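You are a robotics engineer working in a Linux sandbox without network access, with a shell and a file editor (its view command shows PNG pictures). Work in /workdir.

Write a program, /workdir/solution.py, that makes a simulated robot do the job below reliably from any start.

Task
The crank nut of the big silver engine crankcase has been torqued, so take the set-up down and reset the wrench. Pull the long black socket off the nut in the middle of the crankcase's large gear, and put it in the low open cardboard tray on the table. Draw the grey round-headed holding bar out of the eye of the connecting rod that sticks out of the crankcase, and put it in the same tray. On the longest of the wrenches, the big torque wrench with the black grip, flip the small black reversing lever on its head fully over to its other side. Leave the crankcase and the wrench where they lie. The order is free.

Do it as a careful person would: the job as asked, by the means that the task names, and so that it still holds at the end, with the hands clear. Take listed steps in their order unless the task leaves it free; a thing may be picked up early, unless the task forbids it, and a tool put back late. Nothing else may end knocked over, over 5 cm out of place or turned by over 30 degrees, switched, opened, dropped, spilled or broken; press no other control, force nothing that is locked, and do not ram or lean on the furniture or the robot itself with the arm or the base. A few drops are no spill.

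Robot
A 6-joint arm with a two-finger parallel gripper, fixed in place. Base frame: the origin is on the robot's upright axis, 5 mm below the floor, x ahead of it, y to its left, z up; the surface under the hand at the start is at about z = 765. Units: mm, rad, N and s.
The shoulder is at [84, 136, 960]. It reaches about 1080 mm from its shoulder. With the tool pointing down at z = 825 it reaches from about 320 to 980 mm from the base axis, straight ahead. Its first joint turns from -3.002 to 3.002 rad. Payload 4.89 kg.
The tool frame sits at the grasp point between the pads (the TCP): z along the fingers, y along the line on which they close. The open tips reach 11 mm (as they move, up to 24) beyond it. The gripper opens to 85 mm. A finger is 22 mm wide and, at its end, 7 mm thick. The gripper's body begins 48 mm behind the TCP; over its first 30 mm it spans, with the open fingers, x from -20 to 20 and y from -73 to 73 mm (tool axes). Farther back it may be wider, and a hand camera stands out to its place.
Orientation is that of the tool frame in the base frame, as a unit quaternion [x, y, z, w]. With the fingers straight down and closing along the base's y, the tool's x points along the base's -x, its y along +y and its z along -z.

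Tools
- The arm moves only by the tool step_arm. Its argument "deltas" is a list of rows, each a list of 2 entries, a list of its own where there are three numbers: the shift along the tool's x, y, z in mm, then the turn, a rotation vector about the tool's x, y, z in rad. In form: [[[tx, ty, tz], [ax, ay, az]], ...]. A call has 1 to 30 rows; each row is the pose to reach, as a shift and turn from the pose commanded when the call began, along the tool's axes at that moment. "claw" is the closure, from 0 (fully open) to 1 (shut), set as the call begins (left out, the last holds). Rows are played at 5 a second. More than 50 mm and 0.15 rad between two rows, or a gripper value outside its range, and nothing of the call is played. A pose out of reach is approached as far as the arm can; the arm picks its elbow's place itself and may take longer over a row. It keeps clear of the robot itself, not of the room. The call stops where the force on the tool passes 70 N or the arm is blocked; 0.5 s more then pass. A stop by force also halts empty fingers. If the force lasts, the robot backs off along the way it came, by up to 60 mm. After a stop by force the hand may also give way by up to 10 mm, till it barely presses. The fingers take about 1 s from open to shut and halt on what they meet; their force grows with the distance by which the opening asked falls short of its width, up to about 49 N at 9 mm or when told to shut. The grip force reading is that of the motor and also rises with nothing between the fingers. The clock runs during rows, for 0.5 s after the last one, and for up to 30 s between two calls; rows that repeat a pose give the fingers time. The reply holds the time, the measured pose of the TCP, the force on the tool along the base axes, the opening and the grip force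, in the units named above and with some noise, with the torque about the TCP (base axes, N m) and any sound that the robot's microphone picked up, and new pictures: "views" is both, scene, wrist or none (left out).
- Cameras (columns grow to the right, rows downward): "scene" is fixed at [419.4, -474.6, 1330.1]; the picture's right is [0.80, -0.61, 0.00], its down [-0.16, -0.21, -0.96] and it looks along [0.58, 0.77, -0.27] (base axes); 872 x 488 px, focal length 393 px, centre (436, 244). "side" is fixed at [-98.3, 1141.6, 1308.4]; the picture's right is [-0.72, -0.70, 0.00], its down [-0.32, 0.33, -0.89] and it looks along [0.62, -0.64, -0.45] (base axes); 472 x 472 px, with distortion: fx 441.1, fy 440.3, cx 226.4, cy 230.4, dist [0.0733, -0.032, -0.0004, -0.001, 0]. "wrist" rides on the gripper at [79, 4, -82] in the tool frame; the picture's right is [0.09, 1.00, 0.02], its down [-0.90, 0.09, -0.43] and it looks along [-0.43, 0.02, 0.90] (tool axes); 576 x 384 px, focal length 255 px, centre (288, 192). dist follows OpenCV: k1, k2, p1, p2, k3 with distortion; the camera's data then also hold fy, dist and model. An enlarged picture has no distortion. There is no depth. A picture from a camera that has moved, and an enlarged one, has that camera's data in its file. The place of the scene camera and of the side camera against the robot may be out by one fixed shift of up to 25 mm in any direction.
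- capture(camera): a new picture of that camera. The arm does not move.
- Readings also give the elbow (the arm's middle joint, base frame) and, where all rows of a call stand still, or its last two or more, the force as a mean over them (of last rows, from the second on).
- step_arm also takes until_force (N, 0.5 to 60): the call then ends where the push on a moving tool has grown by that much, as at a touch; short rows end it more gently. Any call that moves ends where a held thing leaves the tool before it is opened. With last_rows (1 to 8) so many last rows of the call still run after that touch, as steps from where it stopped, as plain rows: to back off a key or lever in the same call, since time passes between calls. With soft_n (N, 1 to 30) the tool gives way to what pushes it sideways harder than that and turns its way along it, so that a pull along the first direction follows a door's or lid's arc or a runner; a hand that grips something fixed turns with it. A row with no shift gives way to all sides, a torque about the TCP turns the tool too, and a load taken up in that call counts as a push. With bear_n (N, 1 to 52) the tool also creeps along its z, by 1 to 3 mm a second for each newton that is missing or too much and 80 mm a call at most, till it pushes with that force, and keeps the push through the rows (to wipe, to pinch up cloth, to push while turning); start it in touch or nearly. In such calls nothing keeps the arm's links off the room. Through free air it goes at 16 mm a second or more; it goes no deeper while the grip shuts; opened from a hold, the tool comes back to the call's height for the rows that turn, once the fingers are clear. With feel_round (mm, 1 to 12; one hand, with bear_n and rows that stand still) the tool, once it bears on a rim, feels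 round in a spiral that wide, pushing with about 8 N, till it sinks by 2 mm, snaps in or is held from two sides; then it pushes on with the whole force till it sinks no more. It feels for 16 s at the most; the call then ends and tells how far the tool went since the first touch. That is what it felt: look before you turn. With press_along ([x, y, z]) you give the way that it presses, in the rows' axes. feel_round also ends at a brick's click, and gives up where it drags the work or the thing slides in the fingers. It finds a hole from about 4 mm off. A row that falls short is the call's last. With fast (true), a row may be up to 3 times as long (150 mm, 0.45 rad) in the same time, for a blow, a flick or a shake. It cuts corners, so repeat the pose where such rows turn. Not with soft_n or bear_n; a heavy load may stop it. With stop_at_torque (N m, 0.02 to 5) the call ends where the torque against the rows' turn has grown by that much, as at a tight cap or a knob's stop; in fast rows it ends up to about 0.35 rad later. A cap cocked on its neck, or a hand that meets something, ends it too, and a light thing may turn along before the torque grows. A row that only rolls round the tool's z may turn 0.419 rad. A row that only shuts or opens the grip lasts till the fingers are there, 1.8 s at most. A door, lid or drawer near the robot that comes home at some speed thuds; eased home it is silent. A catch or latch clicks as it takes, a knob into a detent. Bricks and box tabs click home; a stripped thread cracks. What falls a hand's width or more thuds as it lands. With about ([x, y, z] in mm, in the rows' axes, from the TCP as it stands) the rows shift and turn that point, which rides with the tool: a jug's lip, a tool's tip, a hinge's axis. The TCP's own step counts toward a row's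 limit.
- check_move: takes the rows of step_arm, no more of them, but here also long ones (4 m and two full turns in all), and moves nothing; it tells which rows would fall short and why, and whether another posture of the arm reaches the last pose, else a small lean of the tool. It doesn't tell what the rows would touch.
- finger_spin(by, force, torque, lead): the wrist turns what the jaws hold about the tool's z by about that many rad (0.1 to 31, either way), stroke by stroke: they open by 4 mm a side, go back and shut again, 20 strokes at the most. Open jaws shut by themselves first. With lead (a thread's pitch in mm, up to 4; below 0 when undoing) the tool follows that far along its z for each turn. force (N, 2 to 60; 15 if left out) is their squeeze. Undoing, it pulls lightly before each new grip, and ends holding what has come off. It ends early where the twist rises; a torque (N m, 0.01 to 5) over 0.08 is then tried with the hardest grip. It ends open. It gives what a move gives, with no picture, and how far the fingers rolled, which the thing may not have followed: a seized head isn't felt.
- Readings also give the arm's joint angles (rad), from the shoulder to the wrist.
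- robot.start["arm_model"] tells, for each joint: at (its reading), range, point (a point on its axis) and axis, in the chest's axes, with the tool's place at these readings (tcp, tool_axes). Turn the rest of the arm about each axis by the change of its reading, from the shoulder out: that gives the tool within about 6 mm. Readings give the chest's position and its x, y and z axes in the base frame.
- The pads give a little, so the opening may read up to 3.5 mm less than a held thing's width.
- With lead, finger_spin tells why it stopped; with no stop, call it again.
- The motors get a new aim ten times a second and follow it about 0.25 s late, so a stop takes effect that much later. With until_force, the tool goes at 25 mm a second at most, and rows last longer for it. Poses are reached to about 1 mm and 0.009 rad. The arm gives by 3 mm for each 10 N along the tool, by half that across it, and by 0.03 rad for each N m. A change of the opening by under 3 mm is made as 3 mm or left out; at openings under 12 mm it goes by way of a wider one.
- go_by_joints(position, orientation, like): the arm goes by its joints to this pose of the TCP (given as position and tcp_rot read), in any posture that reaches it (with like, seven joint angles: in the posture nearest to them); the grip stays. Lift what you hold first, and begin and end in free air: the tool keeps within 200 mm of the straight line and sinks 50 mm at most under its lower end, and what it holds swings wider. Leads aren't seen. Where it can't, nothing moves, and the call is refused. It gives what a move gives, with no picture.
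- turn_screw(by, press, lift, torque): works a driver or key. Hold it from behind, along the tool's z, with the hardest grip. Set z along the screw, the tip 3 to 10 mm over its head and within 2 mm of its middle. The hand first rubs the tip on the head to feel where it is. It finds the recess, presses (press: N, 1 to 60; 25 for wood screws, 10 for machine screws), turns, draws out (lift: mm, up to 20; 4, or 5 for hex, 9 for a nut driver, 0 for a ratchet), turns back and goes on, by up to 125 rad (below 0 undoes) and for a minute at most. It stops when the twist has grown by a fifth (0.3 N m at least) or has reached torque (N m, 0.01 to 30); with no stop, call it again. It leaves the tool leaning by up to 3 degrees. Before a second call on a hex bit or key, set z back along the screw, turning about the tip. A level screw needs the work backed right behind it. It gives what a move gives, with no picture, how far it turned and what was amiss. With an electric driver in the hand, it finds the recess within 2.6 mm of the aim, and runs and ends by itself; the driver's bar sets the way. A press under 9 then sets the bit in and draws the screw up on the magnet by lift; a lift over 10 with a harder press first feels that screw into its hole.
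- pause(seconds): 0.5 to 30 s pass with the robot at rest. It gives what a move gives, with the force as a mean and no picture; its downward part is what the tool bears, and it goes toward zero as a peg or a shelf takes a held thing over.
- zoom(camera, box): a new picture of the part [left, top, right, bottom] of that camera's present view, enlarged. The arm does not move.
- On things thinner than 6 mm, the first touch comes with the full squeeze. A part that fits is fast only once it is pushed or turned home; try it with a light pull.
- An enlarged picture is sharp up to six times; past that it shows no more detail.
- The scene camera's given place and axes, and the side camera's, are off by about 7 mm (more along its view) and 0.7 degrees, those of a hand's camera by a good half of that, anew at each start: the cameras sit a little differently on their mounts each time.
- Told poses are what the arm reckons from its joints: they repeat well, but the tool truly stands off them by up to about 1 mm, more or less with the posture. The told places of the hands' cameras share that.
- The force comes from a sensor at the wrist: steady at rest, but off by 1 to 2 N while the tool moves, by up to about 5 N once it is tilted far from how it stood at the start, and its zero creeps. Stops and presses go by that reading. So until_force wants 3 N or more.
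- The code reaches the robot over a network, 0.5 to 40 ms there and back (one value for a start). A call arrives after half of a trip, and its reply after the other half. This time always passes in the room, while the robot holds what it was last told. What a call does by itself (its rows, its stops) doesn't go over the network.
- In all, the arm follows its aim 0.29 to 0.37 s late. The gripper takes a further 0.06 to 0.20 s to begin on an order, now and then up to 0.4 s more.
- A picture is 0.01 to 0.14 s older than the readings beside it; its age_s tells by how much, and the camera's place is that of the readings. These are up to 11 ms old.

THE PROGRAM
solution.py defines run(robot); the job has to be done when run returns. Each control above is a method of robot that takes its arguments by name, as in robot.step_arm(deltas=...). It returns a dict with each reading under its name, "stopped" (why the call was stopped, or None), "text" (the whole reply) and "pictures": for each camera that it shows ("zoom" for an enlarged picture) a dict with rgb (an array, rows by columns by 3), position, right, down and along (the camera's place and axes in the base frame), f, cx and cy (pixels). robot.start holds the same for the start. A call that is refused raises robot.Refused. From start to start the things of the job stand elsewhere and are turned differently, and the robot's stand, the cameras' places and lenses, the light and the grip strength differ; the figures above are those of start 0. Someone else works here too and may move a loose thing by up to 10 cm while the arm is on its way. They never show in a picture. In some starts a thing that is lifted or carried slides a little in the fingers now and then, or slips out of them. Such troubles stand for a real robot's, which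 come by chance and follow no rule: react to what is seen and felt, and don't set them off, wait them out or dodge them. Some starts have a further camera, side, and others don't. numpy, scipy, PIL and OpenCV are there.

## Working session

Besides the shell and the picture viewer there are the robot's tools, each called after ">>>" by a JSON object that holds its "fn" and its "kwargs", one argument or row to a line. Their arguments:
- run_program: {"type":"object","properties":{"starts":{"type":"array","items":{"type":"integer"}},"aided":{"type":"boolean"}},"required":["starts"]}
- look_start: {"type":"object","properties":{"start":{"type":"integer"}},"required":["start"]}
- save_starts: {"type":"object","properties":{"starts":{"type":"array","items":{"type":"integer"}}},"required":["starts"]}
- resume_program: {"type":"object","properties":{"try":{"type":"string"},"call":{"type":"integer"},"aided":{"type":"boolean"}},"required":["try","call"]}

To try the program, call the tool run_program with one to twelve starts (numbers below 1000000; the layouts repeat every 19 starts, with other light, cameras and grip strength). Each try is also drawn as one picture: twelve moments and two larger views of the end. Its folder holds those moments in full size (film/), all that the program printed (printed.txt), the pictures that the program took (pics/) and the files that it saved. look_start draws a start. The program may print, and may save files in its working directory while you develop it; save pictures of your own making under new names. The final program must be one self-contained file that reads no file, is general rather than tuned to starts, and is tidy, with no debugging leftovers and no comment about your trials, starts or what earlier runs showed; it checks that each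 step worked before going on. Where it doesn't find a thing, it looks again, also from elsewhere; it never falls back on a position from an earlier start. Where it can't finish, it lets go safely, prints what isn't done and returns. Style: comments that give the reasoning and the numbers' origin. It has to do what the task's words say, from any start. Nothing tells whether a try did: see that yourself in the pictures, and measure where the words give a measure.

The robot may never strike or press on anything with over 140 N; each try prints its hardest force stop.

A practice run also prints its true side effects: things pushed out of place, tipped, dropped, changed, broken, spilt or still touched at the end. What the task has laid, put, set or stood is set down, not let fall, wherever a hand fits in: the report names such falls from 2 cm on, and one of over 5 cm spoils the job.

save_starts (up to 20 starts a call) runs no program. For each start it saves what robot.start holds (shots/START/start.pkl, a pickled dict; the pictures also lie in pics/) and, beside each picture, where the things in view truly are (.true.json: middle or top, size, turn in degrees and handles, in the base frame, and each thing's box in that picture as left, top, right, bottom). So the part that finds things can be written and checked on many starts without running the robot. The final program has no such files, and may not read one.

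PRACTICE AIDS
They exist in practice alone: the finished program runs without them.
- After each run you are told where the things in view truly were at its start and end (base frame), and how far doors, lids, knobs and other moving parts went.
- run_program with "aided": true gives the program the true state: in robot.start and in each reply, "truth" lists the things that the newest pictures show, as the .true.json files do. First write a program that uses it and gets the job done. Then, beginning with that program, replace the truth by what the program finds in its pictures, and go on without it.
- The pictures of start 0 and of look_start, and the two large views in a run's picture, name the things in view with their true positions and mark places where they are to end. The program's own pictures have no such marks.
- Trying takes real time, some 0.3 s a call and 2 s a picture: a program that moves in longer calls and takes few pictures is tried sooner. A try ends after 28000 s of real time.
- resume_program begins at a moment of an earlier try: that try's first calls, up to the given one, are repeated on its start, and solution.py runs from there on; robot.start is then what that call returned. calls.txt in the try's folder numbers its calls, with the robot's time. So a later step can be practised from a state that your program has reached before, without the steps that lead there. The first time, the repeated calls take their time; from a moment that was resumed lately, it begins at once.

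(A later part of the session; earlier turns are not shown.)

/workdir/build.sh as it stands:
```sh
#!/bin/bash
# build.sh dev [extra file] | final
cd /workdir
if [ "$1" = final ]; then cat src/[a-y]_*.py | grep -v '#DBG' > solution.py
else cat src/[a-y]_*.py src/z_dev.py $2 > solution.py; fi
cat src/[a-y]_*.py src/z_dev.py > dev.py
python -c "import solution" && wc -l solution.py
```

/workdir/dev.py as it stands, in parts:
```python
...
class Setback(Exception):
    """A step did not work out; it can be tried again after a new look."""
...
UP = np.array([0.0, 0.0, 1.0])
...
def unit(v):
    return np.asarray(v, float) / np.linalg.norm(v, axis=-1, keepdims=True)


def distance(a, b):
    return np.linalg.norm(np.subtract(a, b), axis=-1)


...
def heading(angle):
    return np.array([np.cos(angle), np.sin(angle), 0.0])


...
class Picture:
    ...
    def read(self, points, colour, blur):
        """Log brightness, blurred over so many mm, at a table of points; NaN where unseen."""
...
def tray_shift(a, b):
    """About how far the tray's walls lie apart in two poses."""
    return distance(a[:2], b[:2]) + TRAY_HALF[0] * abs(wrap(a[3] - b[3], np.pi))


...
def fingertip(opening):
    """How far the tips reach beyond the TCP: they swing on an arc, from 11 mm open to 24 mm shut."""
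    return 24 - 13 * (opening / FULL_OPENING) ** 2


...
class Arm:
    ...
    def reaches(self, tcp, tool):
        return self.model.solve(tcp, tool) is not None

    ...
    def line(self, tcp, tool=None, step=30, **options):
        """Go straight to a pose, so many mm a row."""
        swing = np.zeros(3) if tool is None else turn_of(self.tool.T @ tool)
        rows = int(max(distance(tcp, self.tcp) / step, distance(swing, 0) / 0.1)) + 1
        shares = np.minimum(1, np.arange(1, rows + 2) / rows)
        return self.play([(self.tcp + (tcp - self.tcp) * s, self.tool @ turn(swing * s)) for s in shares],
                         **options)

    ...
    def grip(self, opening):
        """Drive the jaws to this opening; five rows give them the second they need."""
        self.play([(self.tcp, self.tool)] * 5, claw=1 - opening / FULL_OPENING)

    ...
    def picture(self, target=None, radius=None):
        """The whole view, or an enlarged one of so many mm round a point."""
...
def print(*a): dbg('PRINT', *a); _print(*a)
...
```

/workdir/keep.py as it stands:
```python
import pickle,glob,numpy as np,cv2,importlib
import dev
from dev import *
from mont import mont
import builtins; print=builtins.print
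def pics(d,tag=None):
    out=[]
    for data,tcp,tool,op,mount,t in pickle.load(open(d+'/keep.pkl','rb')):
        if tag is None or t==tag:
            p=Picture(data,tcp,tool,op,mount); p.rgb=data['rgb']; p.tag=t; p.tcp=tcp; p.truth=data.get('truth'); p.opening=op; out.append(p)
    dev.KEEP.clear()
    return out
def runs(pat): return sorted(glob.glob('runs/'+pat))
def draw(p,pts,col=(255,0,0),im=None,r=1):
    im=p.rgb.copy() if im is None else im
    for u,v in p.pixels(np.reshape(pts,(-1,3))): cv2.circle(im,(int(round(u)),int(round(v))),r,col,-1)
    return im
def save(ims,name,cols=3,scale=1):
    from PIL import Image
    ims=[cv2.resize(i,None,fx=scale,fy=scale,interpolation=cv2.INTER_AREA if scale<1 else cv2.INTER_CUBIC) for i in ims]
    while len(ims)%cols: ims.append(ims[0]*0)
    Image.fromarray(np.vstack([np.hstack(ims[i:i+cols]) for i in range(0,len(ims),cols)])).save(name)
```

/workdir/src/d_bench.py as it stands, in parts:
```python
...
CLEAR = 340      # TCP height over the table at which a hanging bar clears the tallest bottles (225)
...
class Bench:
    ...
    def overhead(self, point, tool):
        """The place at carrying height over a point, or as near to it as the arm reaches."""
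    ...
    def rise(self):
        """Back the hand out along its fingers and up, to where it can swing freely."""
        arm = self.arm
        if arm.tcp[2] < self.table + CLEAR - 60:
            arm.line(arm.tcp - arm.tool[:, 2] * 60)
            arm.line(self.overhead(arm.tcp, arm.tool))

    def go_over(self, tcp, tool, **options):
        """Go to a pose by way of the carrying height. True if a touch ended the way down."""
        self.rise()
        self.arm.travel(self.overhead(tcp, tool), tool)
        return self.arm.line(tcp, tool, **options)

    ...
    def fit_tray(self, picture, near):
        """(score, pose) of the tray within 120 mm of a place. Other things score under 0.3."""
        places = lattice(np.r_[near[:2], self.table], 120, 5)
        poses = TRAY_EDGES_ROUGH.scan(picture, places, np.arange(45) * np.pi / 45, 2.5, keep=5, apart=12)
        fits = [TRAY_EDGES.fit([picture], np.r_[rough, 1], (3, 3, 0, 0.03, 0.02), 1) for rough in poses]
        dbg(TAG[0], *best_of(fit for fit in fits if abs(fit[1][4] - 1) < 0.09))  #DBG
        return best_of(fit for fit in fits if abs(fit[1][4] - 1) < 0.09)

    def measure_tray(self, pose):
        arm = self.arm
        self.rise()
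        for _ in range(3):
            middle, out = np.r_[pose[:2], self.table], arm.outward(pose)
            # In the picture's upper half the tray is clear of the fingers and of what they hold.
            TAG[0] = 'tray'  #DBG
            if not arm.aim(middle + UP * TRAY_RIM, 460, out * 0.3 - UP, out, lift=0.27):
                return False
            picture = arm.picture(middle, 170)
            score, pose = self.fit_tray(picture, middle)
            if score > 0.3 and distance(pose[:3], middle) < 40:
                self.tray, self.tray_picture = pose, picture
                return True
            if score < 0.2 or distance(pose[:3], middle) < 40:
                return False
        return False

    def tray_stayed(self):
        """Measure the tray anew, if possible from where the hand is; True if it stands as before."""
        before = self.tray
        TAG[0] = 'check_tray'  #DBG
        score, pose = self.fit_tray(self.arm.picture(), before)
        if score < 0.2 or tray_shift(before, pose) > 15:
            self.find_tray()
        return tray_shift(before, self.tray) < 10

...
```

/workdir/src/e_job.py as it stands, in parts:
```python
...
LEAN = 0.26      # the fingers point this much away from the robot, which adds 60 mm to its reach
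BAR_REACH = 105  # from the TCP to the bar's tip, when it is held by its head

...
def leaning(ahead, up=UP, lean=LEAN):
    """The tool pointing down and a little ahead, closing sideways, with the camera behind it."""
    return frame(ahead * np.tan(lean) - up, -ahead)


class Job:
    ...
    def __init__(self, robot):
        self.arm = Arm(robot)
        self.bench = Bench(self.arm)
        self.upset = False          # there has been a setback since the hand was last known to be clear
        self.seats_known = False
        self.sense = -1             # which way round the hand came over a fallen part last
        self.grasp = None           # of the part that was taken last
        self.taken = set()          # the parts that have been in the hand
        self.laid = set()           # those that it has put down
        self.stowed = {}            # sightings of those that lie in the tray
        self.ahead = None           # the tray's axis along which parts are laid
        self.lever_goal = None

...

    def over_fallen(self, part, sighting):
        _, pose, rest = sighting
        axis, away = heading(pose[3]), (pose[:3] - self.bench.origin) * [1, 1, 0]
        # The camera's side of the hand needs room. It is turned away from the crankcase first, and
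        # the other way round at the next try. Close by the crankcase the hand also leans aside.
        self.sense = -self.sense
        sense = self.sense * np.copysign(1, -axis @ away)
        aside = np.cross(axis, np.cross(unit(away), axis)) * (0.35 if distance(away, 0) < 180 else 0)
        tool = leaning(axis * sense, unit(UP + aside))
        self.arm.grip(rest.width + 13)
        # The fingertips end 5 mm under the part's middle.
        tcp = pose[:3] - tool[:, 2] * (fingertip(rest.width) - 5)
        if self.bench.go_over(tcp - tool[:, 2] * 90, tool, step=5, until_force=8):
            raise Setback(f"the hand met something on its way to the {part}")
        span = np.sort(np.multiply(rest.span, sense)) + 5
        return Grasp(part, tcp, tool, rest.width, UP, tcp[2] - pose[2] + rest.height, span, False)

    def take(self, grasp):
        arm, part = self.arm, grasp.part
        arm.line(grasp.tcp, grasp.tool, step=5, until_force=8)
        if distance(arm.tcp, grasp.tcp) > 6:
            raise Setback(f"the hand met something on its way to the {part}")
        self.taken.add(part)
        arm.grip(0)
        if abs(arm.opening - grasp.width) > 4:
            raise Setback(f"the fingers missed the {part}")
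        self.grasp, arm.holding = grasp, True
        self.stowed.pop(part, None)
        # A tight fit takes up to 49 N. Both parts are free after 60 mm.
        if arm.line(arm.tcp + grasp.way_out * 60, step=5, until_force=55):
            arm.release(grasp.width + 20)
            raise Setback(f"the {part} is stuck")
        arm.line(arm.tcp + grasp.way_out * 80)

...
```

```bash
cd /workdir && for s in 125 127; do echo "== $s"; grep -m2 -B5 'PRINT Setback: the arm fell' runs/014_start$s/log.txt | cut -c1-330; done; echo; for s in 125 127 114; do echo "== $s"; grep -v '^new' runs/014_start$s/log.txt | tail -22 | cut -c1-200; done
```

```text
== 125
  #42 t=103.8 n=22 {} [659.7, 599.6, 1035.8] F [1.2, -2.3, -1.2] w 84.80 g 0.00 
spot socket [(0.54, 1, array([687.72, 572.45, 776.31,   2.67])), (0.26, 0, array([672.67, 583.24, 798.81,  -0.1 ])), (0.21, 0, array([706.5 , 562.72, 798.81,   0.01]))]
new? [687.72 572.45 776.31   2.67] [-0.01645555976251806, 0.13395804360536379]
  #44 t=106.3 n=5 {'claw': 0.43529411764705883} [659.7, 599.6, 1035.7] F [1.0, -2.1, -1.2] w 48.00 g 0.10 
  #45 t=107.5 n=3 {} [643.5, 614.2, 1080.0] F [0.5, -1.3, -0.1] w 48.00 g 0.10 ['out of reach, approached as far as the arm can: row 2 (row 2: joint 3 at its end (1 is at the shoulder); short by 11.0 mm and 0.0 rad)']
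PRINT Setback: the arm fell short of a pose.
--
  #62 t=152.0 n=22 {} [661.7, 599.1, 1036.5] F [0.5, -2.0, -0.4] w 85.20 g 0.00 
spot socket [(0.54, 1, array([687.06, 572.36, 776.51,   2.67])), (0.23, 0, array([668.76, 583.18, 799.01,  -0.1 ])), (0.21, 0, array([705.94, 562.74, 799.01,   0.  ]))]
new? [687.06 572.36 776.51   2.67] [-0.01950636841838919, 0.1260512620460769]
  #64 t=154.5 n=5 {'claw': 0.43529411764705883} [661.7, 598.9, 1036.5] F [0.8, -1.6, -0.5] w 48.00 g 0.00 
  #65 t=155.8 n=4 {} [645.4, 613.0, 1080.0] F [1.0, -1.6, -1.4] w 48.00 g 0.10 ['out of reach, approached as far as the arm can: row 3 (row 3: joint 3 at its end (1 is at the shoulder); short by 11.0 mm and 0.0 rad)']
PRINT Setback: the arm fell short of a pose.
== 127
new? [487.   826.48 778.78   1.86] [-0.20053511047586203, 0.0, -0.2778511683429735, -0.07692733448328826]
  #52 t=127.2 n=5 {'claw': 0.43529411764705883} [448.9, 818.5, 1044.9] F [-0.7, 0.0, 0.4] w 48.00 g 0.00 
  #53 t=134.0 n=30 {} [416.5, 727.8, 1077.3] F [0.1, 0.8, -0.2] w 48.40 g 0.10 
  #54 t=137.9 n=16 {} [393.6, 677.2, 1102.4] F [-0.6, 0.6, -0.1] w 48.40 g 0.10 
  #55 t=142.4 n=30 {'until_force': 8} [418.3, 729.2, 1034.5] F [-0.4, 0.9, 0.4] w 48.40 g 0.10 ['out of reach, approached as far as the arm can: row 19 (row 19: joint 3 at its end (1 is at the shoulder); short by 6.0 mm and 0.0 rad)']
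PRINT Setback: the arm fell short of a pose.
  #56 t=144.4 n=0 {'seconds': 1.5} [418.4, 729.2, 1034.4] F [-0.6, 0.4, 0.3] w 48.40 g 0.00 
  #57 t=146.3 n=5 {'claw': 0.3129411764705883} [418.4, 729.2, 1034.4] F [-0.4, 0.7, 0.1] w 58.40 g 0.00 
  #58 t=147.4 n=3 {} [417.9, 729.0, 1037.2] F [-0.7, 1.1, -0.2] w 58.40 g 0.00 ['out of reach, approached as far as the arm can: row 1 (row 1: joint 3 at its end (1 is at the shoulder); short by 27.0 mm and 0.0 rad)']
PRINT Setback: the arm fell short of a pose.

== 125
  #156 t=390.4 n=5 {} [610.1, 644.2, 994.0] F [-0.1, -0.7, -1.6] w 18.90 g 74.40 
check_tray 0.21 [650.13 679.83 760.     1.6    0.98]
  #158 t=392.5 n=3 {} [610.4, 628.8, 1052.2] F [-0.4, 0.7, -2.0] w 18.90 g 74.80 
  #159 t=393.8 n=3 {} [609.1, 628.2, 1099.5] F [-0.5, 0.1, -1.8] w 18.90 g 75.00 
aim lean 0.16 [0.63 0.78 0.  ]
   TRUE crank holding bar [583.0, 642.0, 1143.0] -79.00 91
  #160 t=396.3 n=9 {} [581.2, 641.2, 1165.9] F [-0.3, -0.1, -2.4] w 18.90 g 74.70 
tray 0.39 [637.43 712.55 760.     0.04   1.  ]
  #162 t=400.4 n=12 {} [608.8, 714.1, 868.0] F [-0.5, 0.2, -1.2] w 18.90 g 74.30 
  #163 t=405.3 n=27 {'until_force': 3.5} [606.8, 713.7, 797.3] F [-0.2, 0.0, -2.0] w 18.90 g 75.10 ["stopped in row 22: the force on the tool changed by as much as was asked; the commanded pose now li
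H 33.30 33.30
  #164 t=407.4 n=5 {'claw': 0.5294117647058824} [606.9, 713.7, 797.4] F [-0.6, 0.8, 0.0] w 39.60 g 0.00 
  #165 t=408.6 n=3 {} [607.1, 697.7, 855.4] F [0.2, 0.5, -0.1] w 39.60 g 0.00 
  #166 t=411.3 n=10 {} [598.5, 685.0, 1099.9] F [-0.3, 0.3, -0.1] w 39.60 g 0.10 
aim lean 0.16 [0.63 0.78 0.  ]
   TRUE crank holding bar [607.0, 715.0, 774.0] 90.00 90
  #167 t=413.8 n=9 {} [582.2, 638.2, 1166.3] F [-0.8, 0.1, 0.0] w 39.60 g 0.10 
tray 0.45 [628.11 707.76 760.     0.03   1.03]
spot holding bar [(0.55, 1, array([608.07, 719.81, 774.5 ,   4.73])), (0.44, 0, array([608.45, 718.26, 779.5 ,   4.72])), (0.24, 0, array([607.99, 711.87, 779.5 ,   4.74]))]
spot socket [(0.22, 0, array([695.26, 625.47, 803.  ,  -0.24])), (0.18, 1, array([557.13, 647.68, 780.5 ,   1.54])), (0.16, 1, array([589.59, 802.8 , 780.5 ,   2.73]))]
PRINT Not done: the socket is not seen in the tray.
cpu 26.22
== 127
   TRUE crank holding bar [141.0, 501.0, 1037.0] 148.00 93
  #122 t=319.6 n=3 {} [145.7, 495.2, 1054.4] F [0.1, 0.4, -1.5] w 18.80 g 55.40 
   TRUE crank holding bar [141.0, 501.0, 1085.0] 148.00 93
  #123 t=320.9 n=3 {} [145.6, 495.3, 1101.9] F [-0.2, 0.9, -1.0] w 18.80 g 55.40 
aim lean 0.00 [0.1 1.  0. ]
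   TRUE crank holding bar [119.0, 546.0, 1164.0] -84.00 85
  #124 t=323.6 n=10 {} [117.2, 540.6, 1182.4] F [0.1, 0.3, -1.6] w 18.80 g 55.60 
tray 0.38 [116.42 581.18 762.15   0.66   1.03]
  #126 t=327.5 n=12 {} [98.4, 555.6, 864.2] F [0.9, 0.5, -0.4] w 18.80 g 55.90 
  #127 t=332.1 n=25 {'until_force': 3.5} [98.2, 555.1, 797.6] F [0.4, 0.2, -1.3] w 18.80 g 55.30 ["stopped in row 20: the force on the tool changed by as much as was asked; the commanded pose now lies
H 31.45 28.30
  #128 t=334.4 n=5 {'claw': 0.5294117647058824} [98.2, 555.1, 797.7] F [0.5, 1.1, 1.3] w 40.40 g 0.00 
  #129 t=335.7 n=3 {} [108.6, 542.9, 855.8] F [0.2, 0.2, 0.7] w 40.40 g 0.10 
   TRUE crank holding bar [93.0, 561.0, 777.0] -141.00 90
  #130 t=338.4 n=10 {} [108.7, 542.3, 1101.6] F [0.4, -0.3, 1.6] w 40.40 g 0.00 
aim lean 0.00 [0.1 1.  0. ]
  #131 t=341.1 n=10 {} [116.0, 540.9, 1182.3] F [0.5, 1.0, 0.6] w 40.40 g 0.10 
tray 0.54 [116.29 580.59 762.15   0.66   1.03]
spot holding bar [(0.62, 1, array([ 95.01, 560.6 , 776.65,   2.25])), (0.53, 0, array([ 94.97, 561.61, 781.65,   2.26])), (0.3, 1, array([138.45, 561.25, 776.65,   0.93]))]
spot socket [(0.15, 0, array([222.17, 545.3 , 805.15,   0.06])), (0.13, 1, array([170.81, 506.96, 782.65,  -0.05])), (0.1, 1, array([147.32, 504.2 , 782.65,   0.06]))]
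PRINT Not done: the socket is not seen in the tray.
cpu 24.24
== 114
   TRUE crank holding bar [366.0, 782.0, 1034.0] -137.00 90
  #116 t=288.1 n=4 {} [363.0, 780.6, 1057.9] F [-1.0, 0.8, -3.1] w 18.80 g 64.10 
   TRUE crank holding bar [365.0, 782.0, 1082.0] -141.00 90
  #117 t=289.4 n=3 {} [362.2, 780.3, 1105.1] F [-0.8, 1.2, -3.0] w 18.80 g 63.70 
aim lean 0.08 [0.44 0.9  0.  ]
   TRUE crank holding bar [425.0, 750.0, 1162.0] 179.00 88
  #118 t=291.3 n=6 {} [424.7, 747.7, 1185.1] F [-0.2, 0.7, -2.8] w 18.80 g 63.70 
tray 0.33 [454.42 809.54 765.39   2.32   0.98]
  #120 t=295.3 n=12 {} [416.3, 832.6, 873.1] F [-0.7, 0.6, -2.2] w 18.80 g 64.20 
  #121 t=300.3 n=27 {'until_force': 3.5} [417.5, 832.4, 802.4] F [-0.4, 0.6, 0.1] w 18.80 g 64.00 ["stopped in row 22: the force on the tool changed by as much as was asked; the commanded pose now lie
H 33.01 33.30
  #122 t=302.3 n=5 {'claw': 0.5294117647058824} [417.5, 832.4, 802.4] F [-0.6, 0.4, -0.1] w 39.60 g 0.20 
  #123 t=303.6 n=3 {} [405.8, 821.8, 860.0] F [-0.6, 0.5, -1.0] w 39.60 g 0.10 
   TRUE crank holding bar [420.0, 833.0, 779.0] -135.00 90
  #124 t=306.3 n=10 {} [401.4, 808.4, 1105.4] F [-1.2, 0.7, -0.9] w 39.60 g 0.10 
aim lean 0.08 [0.44 0.9  0.  ]
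  #125 t=308.2 n=6 {} [425.4, 749.5, 1185.9] F [-0.3, 1.1, -0.8] w 39.60 g 0.10 
tray 0.68 [452.94 807.93 765.39   2.33   0.96]
spot socket [(0.72, 1, array([476.44, 783.49, 785.89,   0.74])), (0.38, 0, array([481.86, 786.88, 808.39,   0.02])), (0.27, 1, array([423.41, 864.38, 785.89,   0.74]))]
spot holding bar [(0.6, 1, array([417.29, 832.68, 779.89,   0.74])), (0.46, 0, array([418.58, 831.16, 784.89,   0.8 ])), (0.2, 0, array([434.71, 849.51, 784.89,   0.73]))]
PRINT Done: socket and bar are in the tray, the lever is over.
cpu 21.06
```

```bash
cd /workdir && python - <<'E'
d=open('src/d_bench.py').read()
d=d.replace('''        if arm.tcp[2] < self.table + CLEAR - 60:
            arm.line(arm.tcp - arm.tool[:, 2] * 60)
            arm.line(self.overhead(arm.tcp, arm.tool))
''','''        back = arm.tcp - arm.tool[:, 2] * 60
        if back[2] < self.table + CLEAR and arm.reaches(back, arm.tool):
            arm.line(back)
        if arm.tcp[2] < self.table + CLEAR - 15:
            arm.line(self.overhead(arm.tcp, arm.tool))
''')
d=d.replace('''            if score > 0.3 and distance(pose[:3], middle) < 40:
''','''            if self.same_tray(score, pose) or score > 0.3 and distance(pose[:3], middle) < 40:
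''')
d=d.replace('''    def measure_tray(self, pose):''','''    def same_tray(self, score, pose):
        """Where the tray is expected a weak likeness will do: a part in the hand hides much of a wall."""
        return self.tray is not None and score > 0.18 and tray_shift(self.tray, pose) < 15

    def measure_tray(self, pose):''')
d=d.replace('''        score, pose = self.fit_tray(self.arm.picture(), before)
        if score < 0.2 or tray_shift(before, pose) > 15:
''','''        if not self.same_tray(*self.fit_tray(self.arm.picture(), before)):
''')
open('src/d_bench.py','w').write(d)
e=open('src/e_job.py').read()
i=e.index('    def over_fallen'); j=e.index('        if self.bench.go_over(tcp - tool[:, 2] * 90, tool, step=5')
e=e[:i]+'''    def over_fallen(self, part, sighting):
        _, pose, rest = sighting
        axis, away = heading(pose[3]), (pose[:3] - self.bench.origin) * [1, 1, 0]
        # Close by the crankcase the hand leans aside from it. The camera's side needs room, too:
        # if the reach allows, it is turned away from the crankcase first, and the other way next time.
        aside = np.cross(axis, np.cross(unit(away), axis)) * (0.35 if distance(away, 0) < 180 else 0)
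        self.senses.reverse()
        for sense in np.multiply(self.senses, np.copysign(1, axis @ away)):
            tool = leaning(axis * sense, unit(UP + aside))
            # The fingertips end 5 mm under the part's middle.
            tcp = pose[:3] - tool[:, 2] * (fingertip(rest.width) - 5)
            if self.arm.reaches(tcp + UP * DRAW, tool):
                break
        else:
            raise Setback(f"the {part} lies out of reach")
        self.arm.grip(rest.width + 13)
'''+e[j:]
e=e.replace("        self.sense = -1             # which way round the hand came over a fallen part last\n",
            "        self.senses = [1, -1]       # the two ways round to come over a fallen part\n")
e=e.replace("arm.line(arm.tcp + grasp.way_out * 80)","arm.line(arm.tcp + grasp.way_out * (DRAW - 60))")
e=e.replace("BAR_REACH = 105 ","DRAW = 140       # a part is drawn out so far, which takes it clear of everything round its seat\nBAR_REACH = 105 ")
open('src/e_job.py','w').write(e)
E
./build.sh dev drop.py; grep -E '^  #' runs/012_start118/log.txt | cut -c1-120 | sed -n 5,62p
```

```text
1204 solution.py
  #8 t=19.0 n=1 {} [674.0, 274.7, 1105.8] F [1.9, -0.7, -0.7] w 85.20 g 0.10 
  #10 t=23.5 n=18 {} [713.8, 170.4, 1089.8] F [1.2, 0.5, 0.7] w 85.20 g 0.10 
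  #12 t=26.6 n=11 {} [536.8, 186.3, 1334.6] F [0.3, -0.3, -0.2] w 85.20 g 0.10 
  #14 t=31.2 n=18 {} [459.7, 707.9, 1188.0] F [0.7, -0.4, 0.4] w 85.20 g 0.00 
  #16 t=36.0 n=16 {} [710.6, 318.1, 1103.8] F [1.9, -0.5, -1.0] w 85.20 g 0.00 
  #17 t=37.2 n=3 {} [710.5, 318.8, 1051.7] F [2.4, -0.8, -1.2] w 85.20 g 0.00 
  #19 t=38.4 n=2 {} [714.1, 317.8, 1048.7] F [2.1, -0.9, -1.3] w 85.20 g 0.00 
  #20 t=40.4 n=5 {'claw': 0.3529411764705882} [714.1, 317.8, 1048.8] F [2.3, -1.1, -1.5] w 55.20 g 0.00 
  #21 t=45.1 n=20 {'until_force': 8} [769.3, 294.5, 980.2] F [1.8, -1.0, -1.0] w 55.20 g 0.10 
  #22 t=47.5 n=5 {'claw': 1.0} [769.2, 294.6, 980.0] F [1.7, -0.8, -1.5] w 35.60 g 84.50 
  #23 t=50.8 n=13 {'until_force': 55} [744.2, 304.9, 1034.2] F [2.6, -1.0, -4.2] w 35.60 g 84.70 
  #24 t=52.2 n=4 {} [711.5, 319.5, 1105.0] F [2.5, -0.8, -4.2] w 35.60 g 84.30 
  #25 t=56.1 n=16 {} [458.7, 668.0, 1103.1] F [0.7, 0.1, -1.8] w 34.80 g 84.70 
  #26 t=57.8 n=5 {} [457.9, 668.7, 996.9] F [0.4, -0.2, -1.8] w 34.80 g 85.20 
  #28 t=60.5 n=6 {} [502.8, 750.4, 897.9] F [0.2, -0.2, -2.0] w 34.80 g 84.70 
  #29 t=65.5 n=30 {'until_force': 3.5} [502.4, 751.4, 826.0] F [0.1, -0.4, -1.3] w 34.80 g 84.40 ["stopped in row 22: th
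  #30 t=67.5 n=5 {'claw': 0.43529411764705883} [502.4, 751.4, 825.9] F [0.4, -0.1, 1.2] w 48.00 g 0.00 
  #31 t=69.0 n=4 {} [495.2, 737.5, 883.8] F [0.3, -0.3, 0.1] w 48.00 g 0.20 
  #32 t=71.5 n=9 {} [495.2, 737.4, 1103.4] F [0.1, -0.1, 0.1] w 48.00 g 0.10 
  #33 t=73.1 n=5 {} [433.0, 719.1, 1188.9] F [0.3, -0.2, 0.5] w 48.00 g 0.00 
  #35 t=78.9 n=20 {} [762.4, 195.0, 1101.8] F [-0.3, 0.5, -0.1] w 48.00 g 0.00 
  #36 t=80.3 n=4 {} [763.6, 196.1, 1040.4] F [-0.3, -0.3, 0.3] w 48.00 g 0.00 
  #38 t=81.4 n=2 {} [764.2, 195.5, 1036.3] F [-0.2, -0.2, 0.6] w 48.00 g 0.00 
  #39 t=83.5 n=5 {'claw': 0.5176470588235293} [764.1, 195.5, 1036.3] F [-0.2, -0.2, 0.4] w 40.80 g 0.00 
  #40 t=88.1 n=20 {'until_force': 8} [764.0, 195.6, 945.7] F [-0.4, 0.0, 0.5] w 40.80 g 0.00 
  #41 t=90.6 n=5 {'claw': 1.0} [763.8, 194.4, 946.1] F [-0.8, -2.8, 0.7] w 20.80 g 84.60 
  #42 t=93.8 n=13 {'until_force': 55} [733.4, 210.2, 995.6] F [-0.3, -0.7, -2.2] w 20.80 g 85.10 
  #43 t=95.3 n=4 {} [693.4, 228.8, 1062.1] F [-0.6, -0.1, -1.9] w 20.80 g 85.20 
  #44 t=99.6 n=18 {} [383.6, 706.1, 1101.2] F [0.2, -0.4, -1.5] w 20.80 g 84.60 
  #45 t=101.2 n=5 {} [385.7, 706.9, 998.2] F [0.3, -0.2, -1.0] w 20.80 g 84.60 
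  #47 t=103.8 n=5 {} [413.3, 761.1, 922.5] F [0.3, 0.0, -0.7] w 20.80 g 84.50 
  #48 t=108.7 n=30 {'until_force': 3.5} [413.9, 761.5, 851.8] F [0.3, -0.2, -0.2] w 20.80 g 84.80 ["stopped in row 22: t
  #49 t=110.4 n=5 {'claw': 0.7764705882352941} [413.8, 761.7, 851.6] F [-0.1, -0.1, 1.1] w 20.80 g 18.50 
  #50 t=115.2 n=25 {'until_force': 16} [402.6, 739.5, 802.6] F [0.9, 0.4, 1.5] w 20.80 g 19.00 ["stopped in row 21: the 
  #51 t=117.2 n=5 {'claw': 0.5294117647058824} [402.7, 739.5, 802.7] F [0.2, 0.0, 1.1] w 40.40 g 0.10 
  #52 t=118.7 n=4 {} [395.8, 725.1, 859.6] F [0.6, 0.0, 0.5] w 40.40 g 0.00 
  #53 t=121.3 n=10 {} [395.7, 725.2, 1104.1] F [0.3, -0.3, 0.3] w 40.40 g 0.10 
  #54 t=123.0 n=5 {} [435.1, 719.1, 1188.7] F [-0.2, -0.2, 0.1] w 40.40 g 0.00 
  #56 t=127.0 n=5 {'claw': 0.0} [435.2, 719.1, 1188.7] F [-0.5, -0.1, 0.1] w 84.80 g 0.00 
  #57 t=131.3 n=18 {} [537.3, 185.7, 1334.3] F [0.1, -0.1, -0.2] w 84.80 g 0.00 
  #59 t=140.1 n=23 {} [706.7, 520.4, 1071.2] F [0.6, -0.7, -0.9] w 84.80 g 0.00 
  #61 t=145.0 n=20 {} [716.2, 473.6, 1104.0] F [-0.5, 0.1, -0.6] w 84.80 g 0.10 
  #62 t=147.3 n=8 {} [740.2, 490.8, 897.0] F [-0.4, -0.2, 0.4] w 84.80 g 0.20 
  #64 t=150.0 n=5 {'claw': 0.8117647058823529} [740.3, 490.7, 897.1] F [-0.6, 0.1, 0.4] w 15.60 g 0.10 
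  #65 t=151.5 n=4 {} [740.2, 491.3, 831.6] F [-0.3, 0.3, 0.2] w 15.60 g 0.10 
  #66 t=155.4 n=20 {'until_force': 4} [740.9, 491.7, 811.7] F [-0.3, -0.4, 0.8] w 15.60 g 0.10 ["stopped in row 17: the 
  #67 t=156.5 n=2 {} [741.3, 491.6, 813.0] F [-0.8, 0.1, -0.2] w 15.60 g 0.00 
  #68 t=158.5 n=5 {'claw': 0.9529411764705882} [741.2, 491.9, 813.1] F [-0.4, -1.0, -0.3] w 6.80 g 74.70 
  #69 t=165.0 n=29 {'stop_at_torque': 1.2} [742.8, 491.1, 812.8] F [-2.9, -0.7, -0.1] w 7.20 g 75.50 ['heard: click']
  #70 t=167.7 n=5 {'claw': 0.8117647058823529} [742.6, 491.2, 812.9] F [-0.7, -0.1, 0.0] w 16.40 g 0.10 
  #71 t=169.1 n=4 {} [743.0, 491.2, 872.8] F [-0.5, 0.0, -0.6] w 16.40 g 0.10 
  #72 t=171.6 n=9 {} [718.4, 473.1, 1103.3] F [-0.5, 0.3, -0.2] w 16.40 g 0.10 
  #73 t=174.2 n=5 {'claw': 0.0} [718.5, 472.9, 1103.2] F [-0.3, 0.1, -0.6] w 84.80 g 0.00 
  #74 t=177.3 n=12 {} [705.8, 523.4, 1071.8] F [0.9, -1.0, -1.3] w 84.80 g 0.10 
```

>>> {"fn": "run_program", "kwargs": {
  "starts": [125,127,128,129],
  "aided": true
}}

```text
start 125: the program ran to its end; ended at 772 s after 329 calls; force stops 0; side effects: deep socket on the floor; deep socket was dropped, not set down; holding bar was dropped, not set down; crank holding bar was let fall 17 cm into its place; picture: runs/015_start125/film.png
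truly, at the start (base frame, mm): deep socket middle [849.0, 193.0, 961.0], turned -112.0 degrees; card tray top [633.0, 715.0, 764.0], turned 1.0 degrees; crank holding bar middle [840.0, 90.0, 899.0], turned -115.0 degrees; large torque wrench setting grip middle [650.0, 82.0, 779.0], turned to 0.0 degrees (shut 0.0, open 270.0)
truly, at the end (base frame, mm): deep socket middle [194.0, 966.0, 16.0], turned -51.0 degrees; card tray top [632.0, 714.0, 764.0], turned 1.0 degrees; crank holding bar middle [596.0, 710.0, 774.0], turned 91.0 degrees; large torque wrench reversing lever middle [833.0, 395.0, 787.0], turned to -0.0 degrees (shut 0.0, open 50.0); lube cap middle [433.0, 611.0, 851.0], turned 107.0 degrees; assembly lube bottle middle [433.0, 611.0, 806.0], turned 107.0 degrees; measuring jug middle [495.0, 438.0, 833.0], turned 60.0 degrees; low cardboard tray middle [632.0, 714.0, 785.0], turned 1.0 degrees; can lid middle [913.0, 721.0, 943.0], turned -19.0 degrees; lid middle [528.0, 1038.0, 976.0], turned -86.0 degrees
truly, parts that move: large torque wrench setting grip turns from 0 (shut) to 270 (open) degrees: 0 at the start, 0 to 0 on the way, 0 at the end; large starter gear turns from 0 (shut) to 360 (open) degrees: 0 at the start, 0 to 0 on the way, 0 at the end; small idler gear turns from 0 (shut) to 360 (open) degrees: -0 at the start, -0 to -0 on the way, -0 at the end; crankshaft turns from 0 (shut) to 360 (open) degrees: -0.2 at the start, -0.2 to -0.2 on the way, -0.2 at the end; connecting rod turns from 0 (shut) to 360 (open) degrees: -12.3 at the start, -12.3 to -12.3 on the way, -12.3 at the end; cam chain turns from -100 (shut) to 100 (open) degrees: -1.5 at the start, -1.5 to -1.5 on the way, -1.5 at the end; cam chain turns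 from -100 (shut) to 100 (open) degrees: 1.4 at the start, 1.4 to 1.4 on the way, 1.4 at the end; chain tensioner guide turns from 0 (shut) to 12 (open) degrees: -0 at the start, -0 to -0 on the way, -0 at the end
PLAN {'socket': 90, 'holding bar': 'tray'}
Setback: the part has slipped out of the fingers.
Setback: the fingers missed the socket.
Setback: the fingers missed the socket.
Setback: the fingers missed the socket.
Setback: the fingers missed the socket.
Setback: the part has slipped out of the fingers.
Setback: the holding bar lies out of reach.
Not done: the socket is not seen in the tray.

start 127: the program ran to its end; ended at 335 s after 134 calls; force stops 0; side effects: holding bar was dropped, not set down; deep socket was dropped, not set down; picture: runs/015_start127/film.png
truly, at the start (base frame, mm): deep socket middle [586.0, 650.0, 963.0], turned -69.0 degrees; card tray top [116.0, 578.0, 767.0], turned 38.0 degrees; crank holding bar middle [650.0, 568.0, 901.0], turned -73.0 degrees; low cardboard tray middle [116.0, 578.0, 788.0], turned 38.0 degrees; measuring jug middle [-46.0, 875.0, 835.0], turned -67.0 degrees
truly, at the end (base frame, mm): deep socket middle [142.0, 609.0, 783.0], turned 41.0 degrees; card tray top [116.0, 578.0, 766.0], turned 38.0 degrees; crank holding bar middle [88.0, 561.0, 777.0], turned -141.0 degrees; lid middle [398.0, 413.0, 978.0], turned 157.0 degrees; low cardboard tray middle [116.0, 578.0, 788.0], turned 38.0 degrees; motor oil bottle middle [398.0, 413.0, 874.0], turned 157.0 degrees
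truly, parts that move: large starter gear turns from 0 (shut) to 360 (open) degrees: 0 at the start, 0 to 0 on the way, 0 at the end; small idler gear turns from 0 (shut) to 360 (open) degrees: -0 at the start, -0 to -0 on the way, -0 at the end; crankshaft turns from 0 (shut) to 360 (open) degrees: -0.2 at the start, -0.2 to -0.2 on the way, -0.2 at the end; connecting rod turns from 0 (shut) to 360 (open) degrees: -12.3 at the start, -12.3 to -12.3 on the way, -12.3 at the end; cam chain turns from -100 (shut) to 100 (open) degrees: -1.5 at the start, -1.5 to -1.5 on the way, -1.5 at the end; cam chain turns from -100 (shut) to 100 (open) degrees: 1.4 at the start, 1.4 to 1.4 on the way, 1.4 at the end; chain tensioner guide turns from 0 (shut) to 12 (open) degrees: -0 at the start, -0 to -0 on the way, -0 at the end; cam chain turns from -100 (shut) to 100 (open) degrees: -5.5 at the start, -5.6 to -5.5 on the way, -5.6 at the end
PLAN {'socket': 0.4, 'holding bar': 0.4}
Setback: the part has slipped out of the fingers.
Setback: the part has slipped out of the fingers.
Done: socket and bar are in the tray, the lever is over.

start 128: the program ran to its end; ended at 297 s after 138 calls; force stops 0; side effects: tea bottle tipped; tea bottle was pushed out of place; holding bar was dropped, not set down; crank holding bar was let fall 13 cm into its place; picture: runs/015_start128/film.png
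truly, at the start (base frame, mm): deep socket middle [842.0, 96.0, 961.0], turned -114.0 degrees; card tray top [521.0, 724.0, 764.0], turned -65.0 degrees; crank holding bar middle [830.0, -6.0, 899.0], turned -117.0 degrees
truly, at the end (base frame, mm): deep socket middle [1056.0, -86.0, 854.0], turned -97.0 degrees; card tray top [521.0, 724.0, 764.0], turned -65.0 degrees; crank holding bar middle [733.0, 92.0, 789.0], turned 56.0 degrees; chain tensioner guide middle [886.0, -65.0, 874.0], turned to -0.0 degrees (shut 0.0, open 12.0); small idler gear middle [923.0, 102.0, 937.0], turned to 1.9 degrees (shut 0.0, open 360.0); large starter gear middle [862.0, 85.0, 916.0], turned to -0.5 degrees (shut 0.0, open 360.0); connecting rod middle [845.0, 24.0, 877.0], turned to -12.3 degrees (shut 0.0, open 360.0); crankshaft middle [879.0, 74.0, 876.0], turned to -0.2 degrees (shut 0.0, open 360.0); cam chain middle [868.0, -15.0, 842.0], turned to -1.5 degrees (shut -100.0, open 100.0); cam chain middle [842.0, -10.0, 830.0], turned to 1.4 degrees (shut -100.0, open 100.0); cam chain middle [818.0, -5.0, 818.0], turned to -5.6 degrees (shut -100.0, open 100.0); stubby inspection lamp middle [939.0, -5.0, 780.0], turned 147.0 degrees; cam chain middle [797.0, -1.0, 808.0], turned to -3.1 degrees (shut -100.0, open 100.0); taped parcel middle [1141.0, -97.0, 802.0], turned -101.0 degrees; engine crankcase middle [942.0, 211.0, 853.0], turned -114.0 degrees
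truly, parts that move: large torque wrench reversing lever turns from 0 (shut) to 50 (open) degrees: -0 at the start, -0 to -0 on the way, -0 at the end; large starter gear turns from 0 (shut) to 360 (open) degrees: 0 at the start, -0.5 to 0 on the way, -0.5 at the end; small idler gear turns from 0 (shut) to 360 (open) degrees: -0 at the start, -0 to 1.9 on the way, 1.9 at the end; crankshaft turns from 0 (shut) to 360 (open) degrees: -0.2 at the start, -0.2 to -0.2 on the way, -0.2 at the end; connecting rod turns from 0 (shut) to 360 (open) degrees: -12.3 at the start, -12.3 to -12.3 on the way, -12.3 at the end; cam chain turns from -100 (shut) to 100 (open) degrees: -1.5 at the start, -1.5 to -1.5 on the way, -1.5 at the end; cam chain turns from -100 (shut) to 100 (open) degrees: 1.4 at the start, 1.4 to 1.4 on the way, 1.4 at the end; chain tensioner guide turns from 0 (shut) to 12 (open) degrees: -0 at the start, -0 to -0 on the way, -0 at the end
PLAN {'socket': 0.7, 'holding bar': 50}
Setback: the part has slipped out of the fingers.
Setback: the arm fell short of a pose.
Setback: the arm fell short of a pose.
Setback: the arm fell short of a pose.
Setback: the arm fell short of a pose.
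Setback: the part has slipped out of the fingers.
Not done: the socket is not seen in the tray.

start 129: the program ran to its end; ended at 839 s after 361 calls; force stops 0; side effects: deep socket was dropped, not set down; picture: runs/015_start129/film.png
truly, at the start (base frame, mm): deep socket middle [861.0, 67.0, 966.0], turned -106.0 degrees; card tray top [557.0, 657.0, 769.0], turned -120.0 degrees; crank holding bar middle [862.0, -36.0, 904.0], turned -110.0 degrees; paint can middle [471.0, 310.0, 844.0], turned 149.0 degrees
truly, at the end (base frame, mm): deep socket middle [395.0, 186.0, 782.0], turned -14.0 degrees; card tray top [557.0, 657.0, 769.0], turned -120.0 degrees; crank holding bar middle [862.0, -36.0, 904.0], turned -110.0 degrees; paint can middle [471.0, 310.0, 844.0], turned 149.0 degrees
truly, parts that move: large starter gear turns from 0 (shut) to 360 (open) degrees: 0 at the start, -2.6 to 0 on the way, -2.6 at the end; small idler gear turns from 0 (shut) to 360 (open) degrees: -0 at the start, -0 to 9.5 on the way, 9.5 at the end; crankshaft turns from 0 (shut) to 360 (open) degrees: -0.2 at the start, -0.2 to -0.2 on the way, -0.2 at the end; connecting rod turns from 0 (shut) to 360 (open) degrees: -12.3 at the start, -12.3 to -12.3 on the way, -12.3 at the end; cam chain turns from -100 (shut) to 100 (open) degrees: -1.5 at the start, -1.5 to -1.5 on the way, -1.5 at the end; cam chain turns from -100 (shut) to 100 (open) degrees: 1.4 at the start, 1.4 to 1.4 on the way, 1.4 at the end; chain tensioner guide turns from 0 (shut) to 12 (open) degrees: -0 at the start, -0 to -0 on the way, -0 at the end; cam chain turns from -100 (shut) to 100 (open) degrees: -5.5 at the start, -5.6 to -5.5 on the way, -5.6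 at the end
PLAN {'socket': 90, 'holding bar': 'tray'}
Setback: the part has slipped out of the fingers.
Setback: the crankcase is nowhere to be seen.
Setback: the crankcase is nowhere to be seen.
Setback: the crankcase is nowhere to be seen.
Setback: the crankcase is nowhere to be seen.
Setback: the crankcase is nowhere to be seen.
Setback: the crankcase is nowhere to be seen.
Setback: the crankcase is nowhere to be seen.
Setback: the crankcase is nowhere to be seen.
Setback: the crankcase is nowhere to be seen.
Not done: the socket is not seen in the tray; the holding bar is not seen in the tray.
```

```bash
cd /workdir && echo == 129; grep -E '^(holes|adjust|crankcase|PRINT|aim)' runs/015_start129/log.txt | head -32 | cut -c1-200; echo == 128; grep -A42 -m1 DROPPED runs/015_start128/log.txt | grep -vE '^(holes|adjust|aim)' | cut -c1-260; grep -B4 'PRINT Setback: the arm fell' runs/015_start128/log.txt | cut -c1-260 | head -12; tail -8 runs/015_start128/log.txt | cut -c1-250
```

```text
== 129
aim lean 0.00 [0.75 0.66 0.  ]
crankcase swing [(0.626571807605562, array([872.35,  50.73, 921.5 ,   5.84])), (0.44900156929071766, array([817.16,  75.65, 921.5 ,   2.55]))]
aim lean 0.00 [1.02 0.07 0.45]
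holes [0, 1, 2, 3, 4, 5, 6, 7, 8]
adjust 0.05 [874.11  54.4  922.71] [-0.    0.   -0.    0.77 -0.11 -0.22] [ -96.28 -460.07 -413.46]
aim lean 0.00 [-0.   -1.1   0.22]
holes [0, 1, 2, 3, 4, 5, 6, 8]
adjust 0.08 [881.29  58.44 923.52] [-5.82  3.59 -0.94 -2.62  2.76 -0.33] [ -93.32 -460.88 -412.3 ]
aim lean 0.00 [-0.    1.1  -0.22]
holes [0, 1, 2, 3, 4, 6, 7, 8]
adjust 0.13 [881.47  58.36 922.08] [-6.39  3.57  0.26 -1.4   2.67 -9.72] [ -96.67 -458.74 -403.68]
aim lean 0.00 [1.02 0.1  0.45]
holes [1, 2, 3, 4, 6, 7, 8]
adjust 0.15 [881.61  58.23 921.9 ] [-6.56  3.5   0.41 -0.9   2.87 -5.67] [ -97.17 -456.92 -407.98]
aim lean 0.00 [1.   0.07 0.  ]
aim lean 0.00 [0.89 0.45 0.  ]
aim lean 0.00 [0.62 0.79 0.  ]
PRINT Setback: the part has slipped out of the fingers.
aim lean 0.00 [1.02 0.1  0.45]
holes []
aim lean 0.00 [1.   0.07 0.  ]
crankcase swing [(0.518926113488812, array([915.15, -70.67, 921.9 ,   6.27])), (0.5139384535305946, array([878.27,  58.18, 921.9 ,   5.85]))]
aim lean 0.00 [0.9  0.49 0.45]
holes [5]
aim lean 0.00 [0.89 0.45 0.  ]
crankcase swing [(0.48232942493441106, array([877.57,  59.91, 921.9 ,   5.84])), (0.43422099661709773, array([1060.85,  289.71,  921.9 ,    3.1 ]))]
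aim lean 0.00 [1.02 0.07 0.45]
holes []
aim lean 0.00 [ 0.95 -0.32  0.  ]
crankcase swing [(0.6206555353641826, array([878.56,  55.68, 921.9 ,   5.86])), (0.42786217443030217, array([601.12, -98.34, 921.9 ,   4.41]))]
aim lean 0.00 [1.02 0.09 0.45]
holes [2, 3]
== 128
DROPPED at [ 889.9   23.5 1102. ] 0.00
spot at 24.00 42.00 1.00
   TRUE deep socket [465.0, 298.0, 777.0] -44.00 90
  #36 t=76.7 n=4 {} [904.2, -20.1, 1099.8] F [0.0, 0.6, -0.5] w 0.00 g 19.40 
PRINT Setback: the part has slipped out of the fingers.
  #37 t=78.7 n=0 {'seconds': 1.5} [904.2, -19.9, 1099.8] F [0.1, 0.5, -0.3] w 0.00 g 19.50 
  #38 t=80.7 n=5 {'claw': 0.8823529411764706} [904.2, -19.9, 1099.8] F [0.1, 0.6, -0.3] w 9.90 g 0.00 
  #39 t=83.4 n=5 {'claw': 0.0} [904.2, -19.9, 1099.9] F [0.1, 0.5, -0.3] w 85.30 g 0.10 
  #40 t=85.4 n=7 {} [794.7, 128.8, 1112.8] F [-0.1, -0.7, -0.9] w 85.30 g 0.00 
  #42 t=89.7 n=17 {} [774.5, 144.6, 1114.3] F [0.7, 0.2, -0.6] w 85.30 g 0.00 
  #44 t=96.5 n=30 {} [740.9, 88.5, 1108.5] F [-0.5, -0.6, -1.3] w 85.30 g 0.00 
  #45 t=97.6 n=2 {} [740.6, 89.4, 1107.5] F [-0.3, -0.5, -1.1] w 85.30 g 0.10 
  #47 t=102.0 n=18 {} [751.3, -15.1, 1075.3] F [0.6, 1.4, -0.5] w 85.30 g 0.00 
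socket top 0.16 [-14.95  -7.95  91.95   0.  ]
bar hole 0.92 [-0.93 -0.19  0.    0.  ]
  #49 t=103.3 n=2 {} [751.3, -14.9, 1099.9] F [0.5, 1.0, -0.4] w 85.30 g 0.10 
  #50 t=105.4 n=7 {} [871.6, -64.4, 1165.1] F [-0.4, -0.2, -0.8] w 85.30 g 0.20 
tray 0.41 [1030.08  -90.32  759.91    1.47    0.98]
  #52 t=107.8 n=4 {} [909.3, -81.5, 1158.5] F [-0.4, 0.1, -0.6] w 85.30 g 0.00 
tray 0.36 [1090.65  -96.76  759.91    1.43    1.  ]
  #54 t=110.2 n=4 {} [948.3, -85.3, 1150.2] F [-0.6, 0.4, -0.7] w 85.30 g 0.10 
tray 0.39 [1112.43  -99.26  759.91    1.41    1.01]
spot socket [(0.23, 0, array([1106.84, -129.32,  802.91,    0.06])), (0.14, 1, array([1160.67, -103.87,  780.41,    1.28])), (0.14, 0, array([1121.61,  -59.05,  802.91,   -0.32]))]
  #56 t=114.9 n=14 {} [559.7, 49.4, 1321.3] F [0.0, -0.3, -0.1] w 85.30 g 0.10 
spot socket [(0.64, 1, array([466.18, 300.78, 776.41,   0.81])), (0.36, 1, array([557.07, 474.58, 776.41,   1.5 ])), (0.29, 1, array([724.51, 368.05, 776.41,   0.34]))]
new? [466.18 300.78 776.41   0.81] [-0.043729570291714974, 0.0, 0.012185532315409473, 0.0003971601903685852, -0.01840767403509838, 0.0009484236758965613]
   TRUE deep socket [977.0, -70.0, 1081.0] -99.00 85
  #71 t=162.5 n=20 {} [971.3, -68.9, 1097.4] F [-0.1, 0.4, -3.4] w 35.60 g 23.30 
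   TRUE deep socket [1030.0, -74.0, 1005.0] -99.00 84
  #72 t=164.1 n=6 {} [1024.1, -72.8, 1020.8] F [-0.1, 0.0, -2.6] w 35.60 g 23.70 ['out of reach, approached as far as the arm can: row 4 (row 4: joint 3 at its end (1 is at the shoulder); short by 9.0 mm and 0.0 rad)']
PRINT Setback: the arm fell short of a pose.
--
   TRUE deep socket [977.0, -71.0, 1084.0] -99.00 84
  #76 t=174.4 n=3 {} [970.7, -70.3, 1099.8] F [-0.3, 0.6, -2.9] w 35.60 g 24.60 
   TRUE deep socket [1030.0, -75.0, 1006.0] -99.00 84
  #77 t=175.8 n=6 {} [1024.0, -73.8, 1021.5] F [0.0, 0.1, -3.1] w 35.60 g 23.90 ['out of reach, approached as far as the arm can: row 4 (row 4: joint 3 at its end (1 is at the shoulder); short by 9.0 mm and 0.0 rad)']
PRINT Setback: the arm fell short of a pose.
--
  #132 t=294.7 n=2 {} [751.5, -14.9, 1099.5] F [0.7, 1.4, -0.9] w 85.30 g 0.00 
aim lean 0.40 [ 1.   -0.09  0.  ]
  #133 t=296.9 n=8 {} [955.1, -83.3, 1140.3] F [-0.3, 0.1, -0.8] w 85.30 g 0.10 
tray 0.45 [1116.45  -96.83  759.57    1.39    0.99]
spot holding bar [(0.38, 1, array([1197.17, -114.28,  774.07,    1.36])), (0.37, 0, array([1193.1 , -112.58,  779.07,    1.25])), (0.24, 0, array([1151.92,  -54.22,  779.07,   -0.14]))]
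spot socket [(0.28, 1, array([1112.58,  -91.34,  780.07,    2.99])), (0.24, 0, array([1083.9 ,  -89.31,  802.57,   -0.1 ])), (0.21, 0, array([1101.15,  -90.28,  802.57,   -0.09]))]
PRINT Not done: the socket is not seen in the tray.
cpu 38.14
```

```bash
cd /workdir; grep -E '^(tray|check_tray|crankcase)' runs/015_start128/log.txt | head -14 | cut -c1-200; cat > t33.py <<'E'
from t20 import *
d='runs/015_start128'
P=pics(d); print([p.tag for p in P][:16])
ims=[p.rgb for p in P if p.tag in('overview','tray')][1:9]
ims.append(pics('runs/015_start129','case')[4].rgb)
save(ims,'v/a.png',3,.8)
E
python t33.py
```

```text
crankcase swing [(0.42965799388513437, array([448.69, 577.26, 921.5 ,   4.63])), (0.4222535691413683, array([419.48, 608.4 , 921.5 ,   3.75]))]
crankcase swing [(0.4078995154341735, array([419.01, 572.64, 921.5 ,   4.47])), (0.37151469081171185, array([ 190.99, 1070.89,  921.5 ,    1.8 ]))]
crankcase swing [(0.5370935231362043, array([845.04,  79.79, 921.5 ,   5.68])), (0.4158993923097484, array([474.44, 565.13, 921.5 ,   4.69]))]
crankcase swing [(0.6798100433070761, array([849.27,  78.52, 921.5 ,   5.69])), (0.4512215346109441, array([552.62,   6.21, 921.5 ,   4.82]))]
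tray swing [(0.49537785295332903, array([1012.32,   53.33,  760.16,    0.55])), (0.4361268801004179, array([793.12, 297.46, 760.16,   0.31]))]
tray swing [(0.554108315571558, array([949.2 ,   2.16, 760.16,   1.33])), (0.5419773468252103, array([545.3 , 690.88, 760.16,   2.21]))]
tray 0.29 [939.18 -75.01 760.16   1.44   0.98]
tray 0.33 [968.67 -69.61 760.16   3.03   0.94]
tray 0.41 [1030.08  -90.32  759.91    1.47    0.98]
tray 0.36 [1090.65  -96.76  759.91    1.43    1.  ]
tray 0.39 [1112.43  -99.26  759.91    1.41    1.01]
tray 0.45 [1115.93  -96.06  759.88    1.38    1.  ]
tray 0.45 [1116.45  -96.83  759.57    1.39    0.99]
['', 'overview', 'overview', 'overview', 'overview', 'case', 'case', 'case', 'case', 'overview', 'overview', 'tray', 'tray', 'check_case', 'case', 'case']
```

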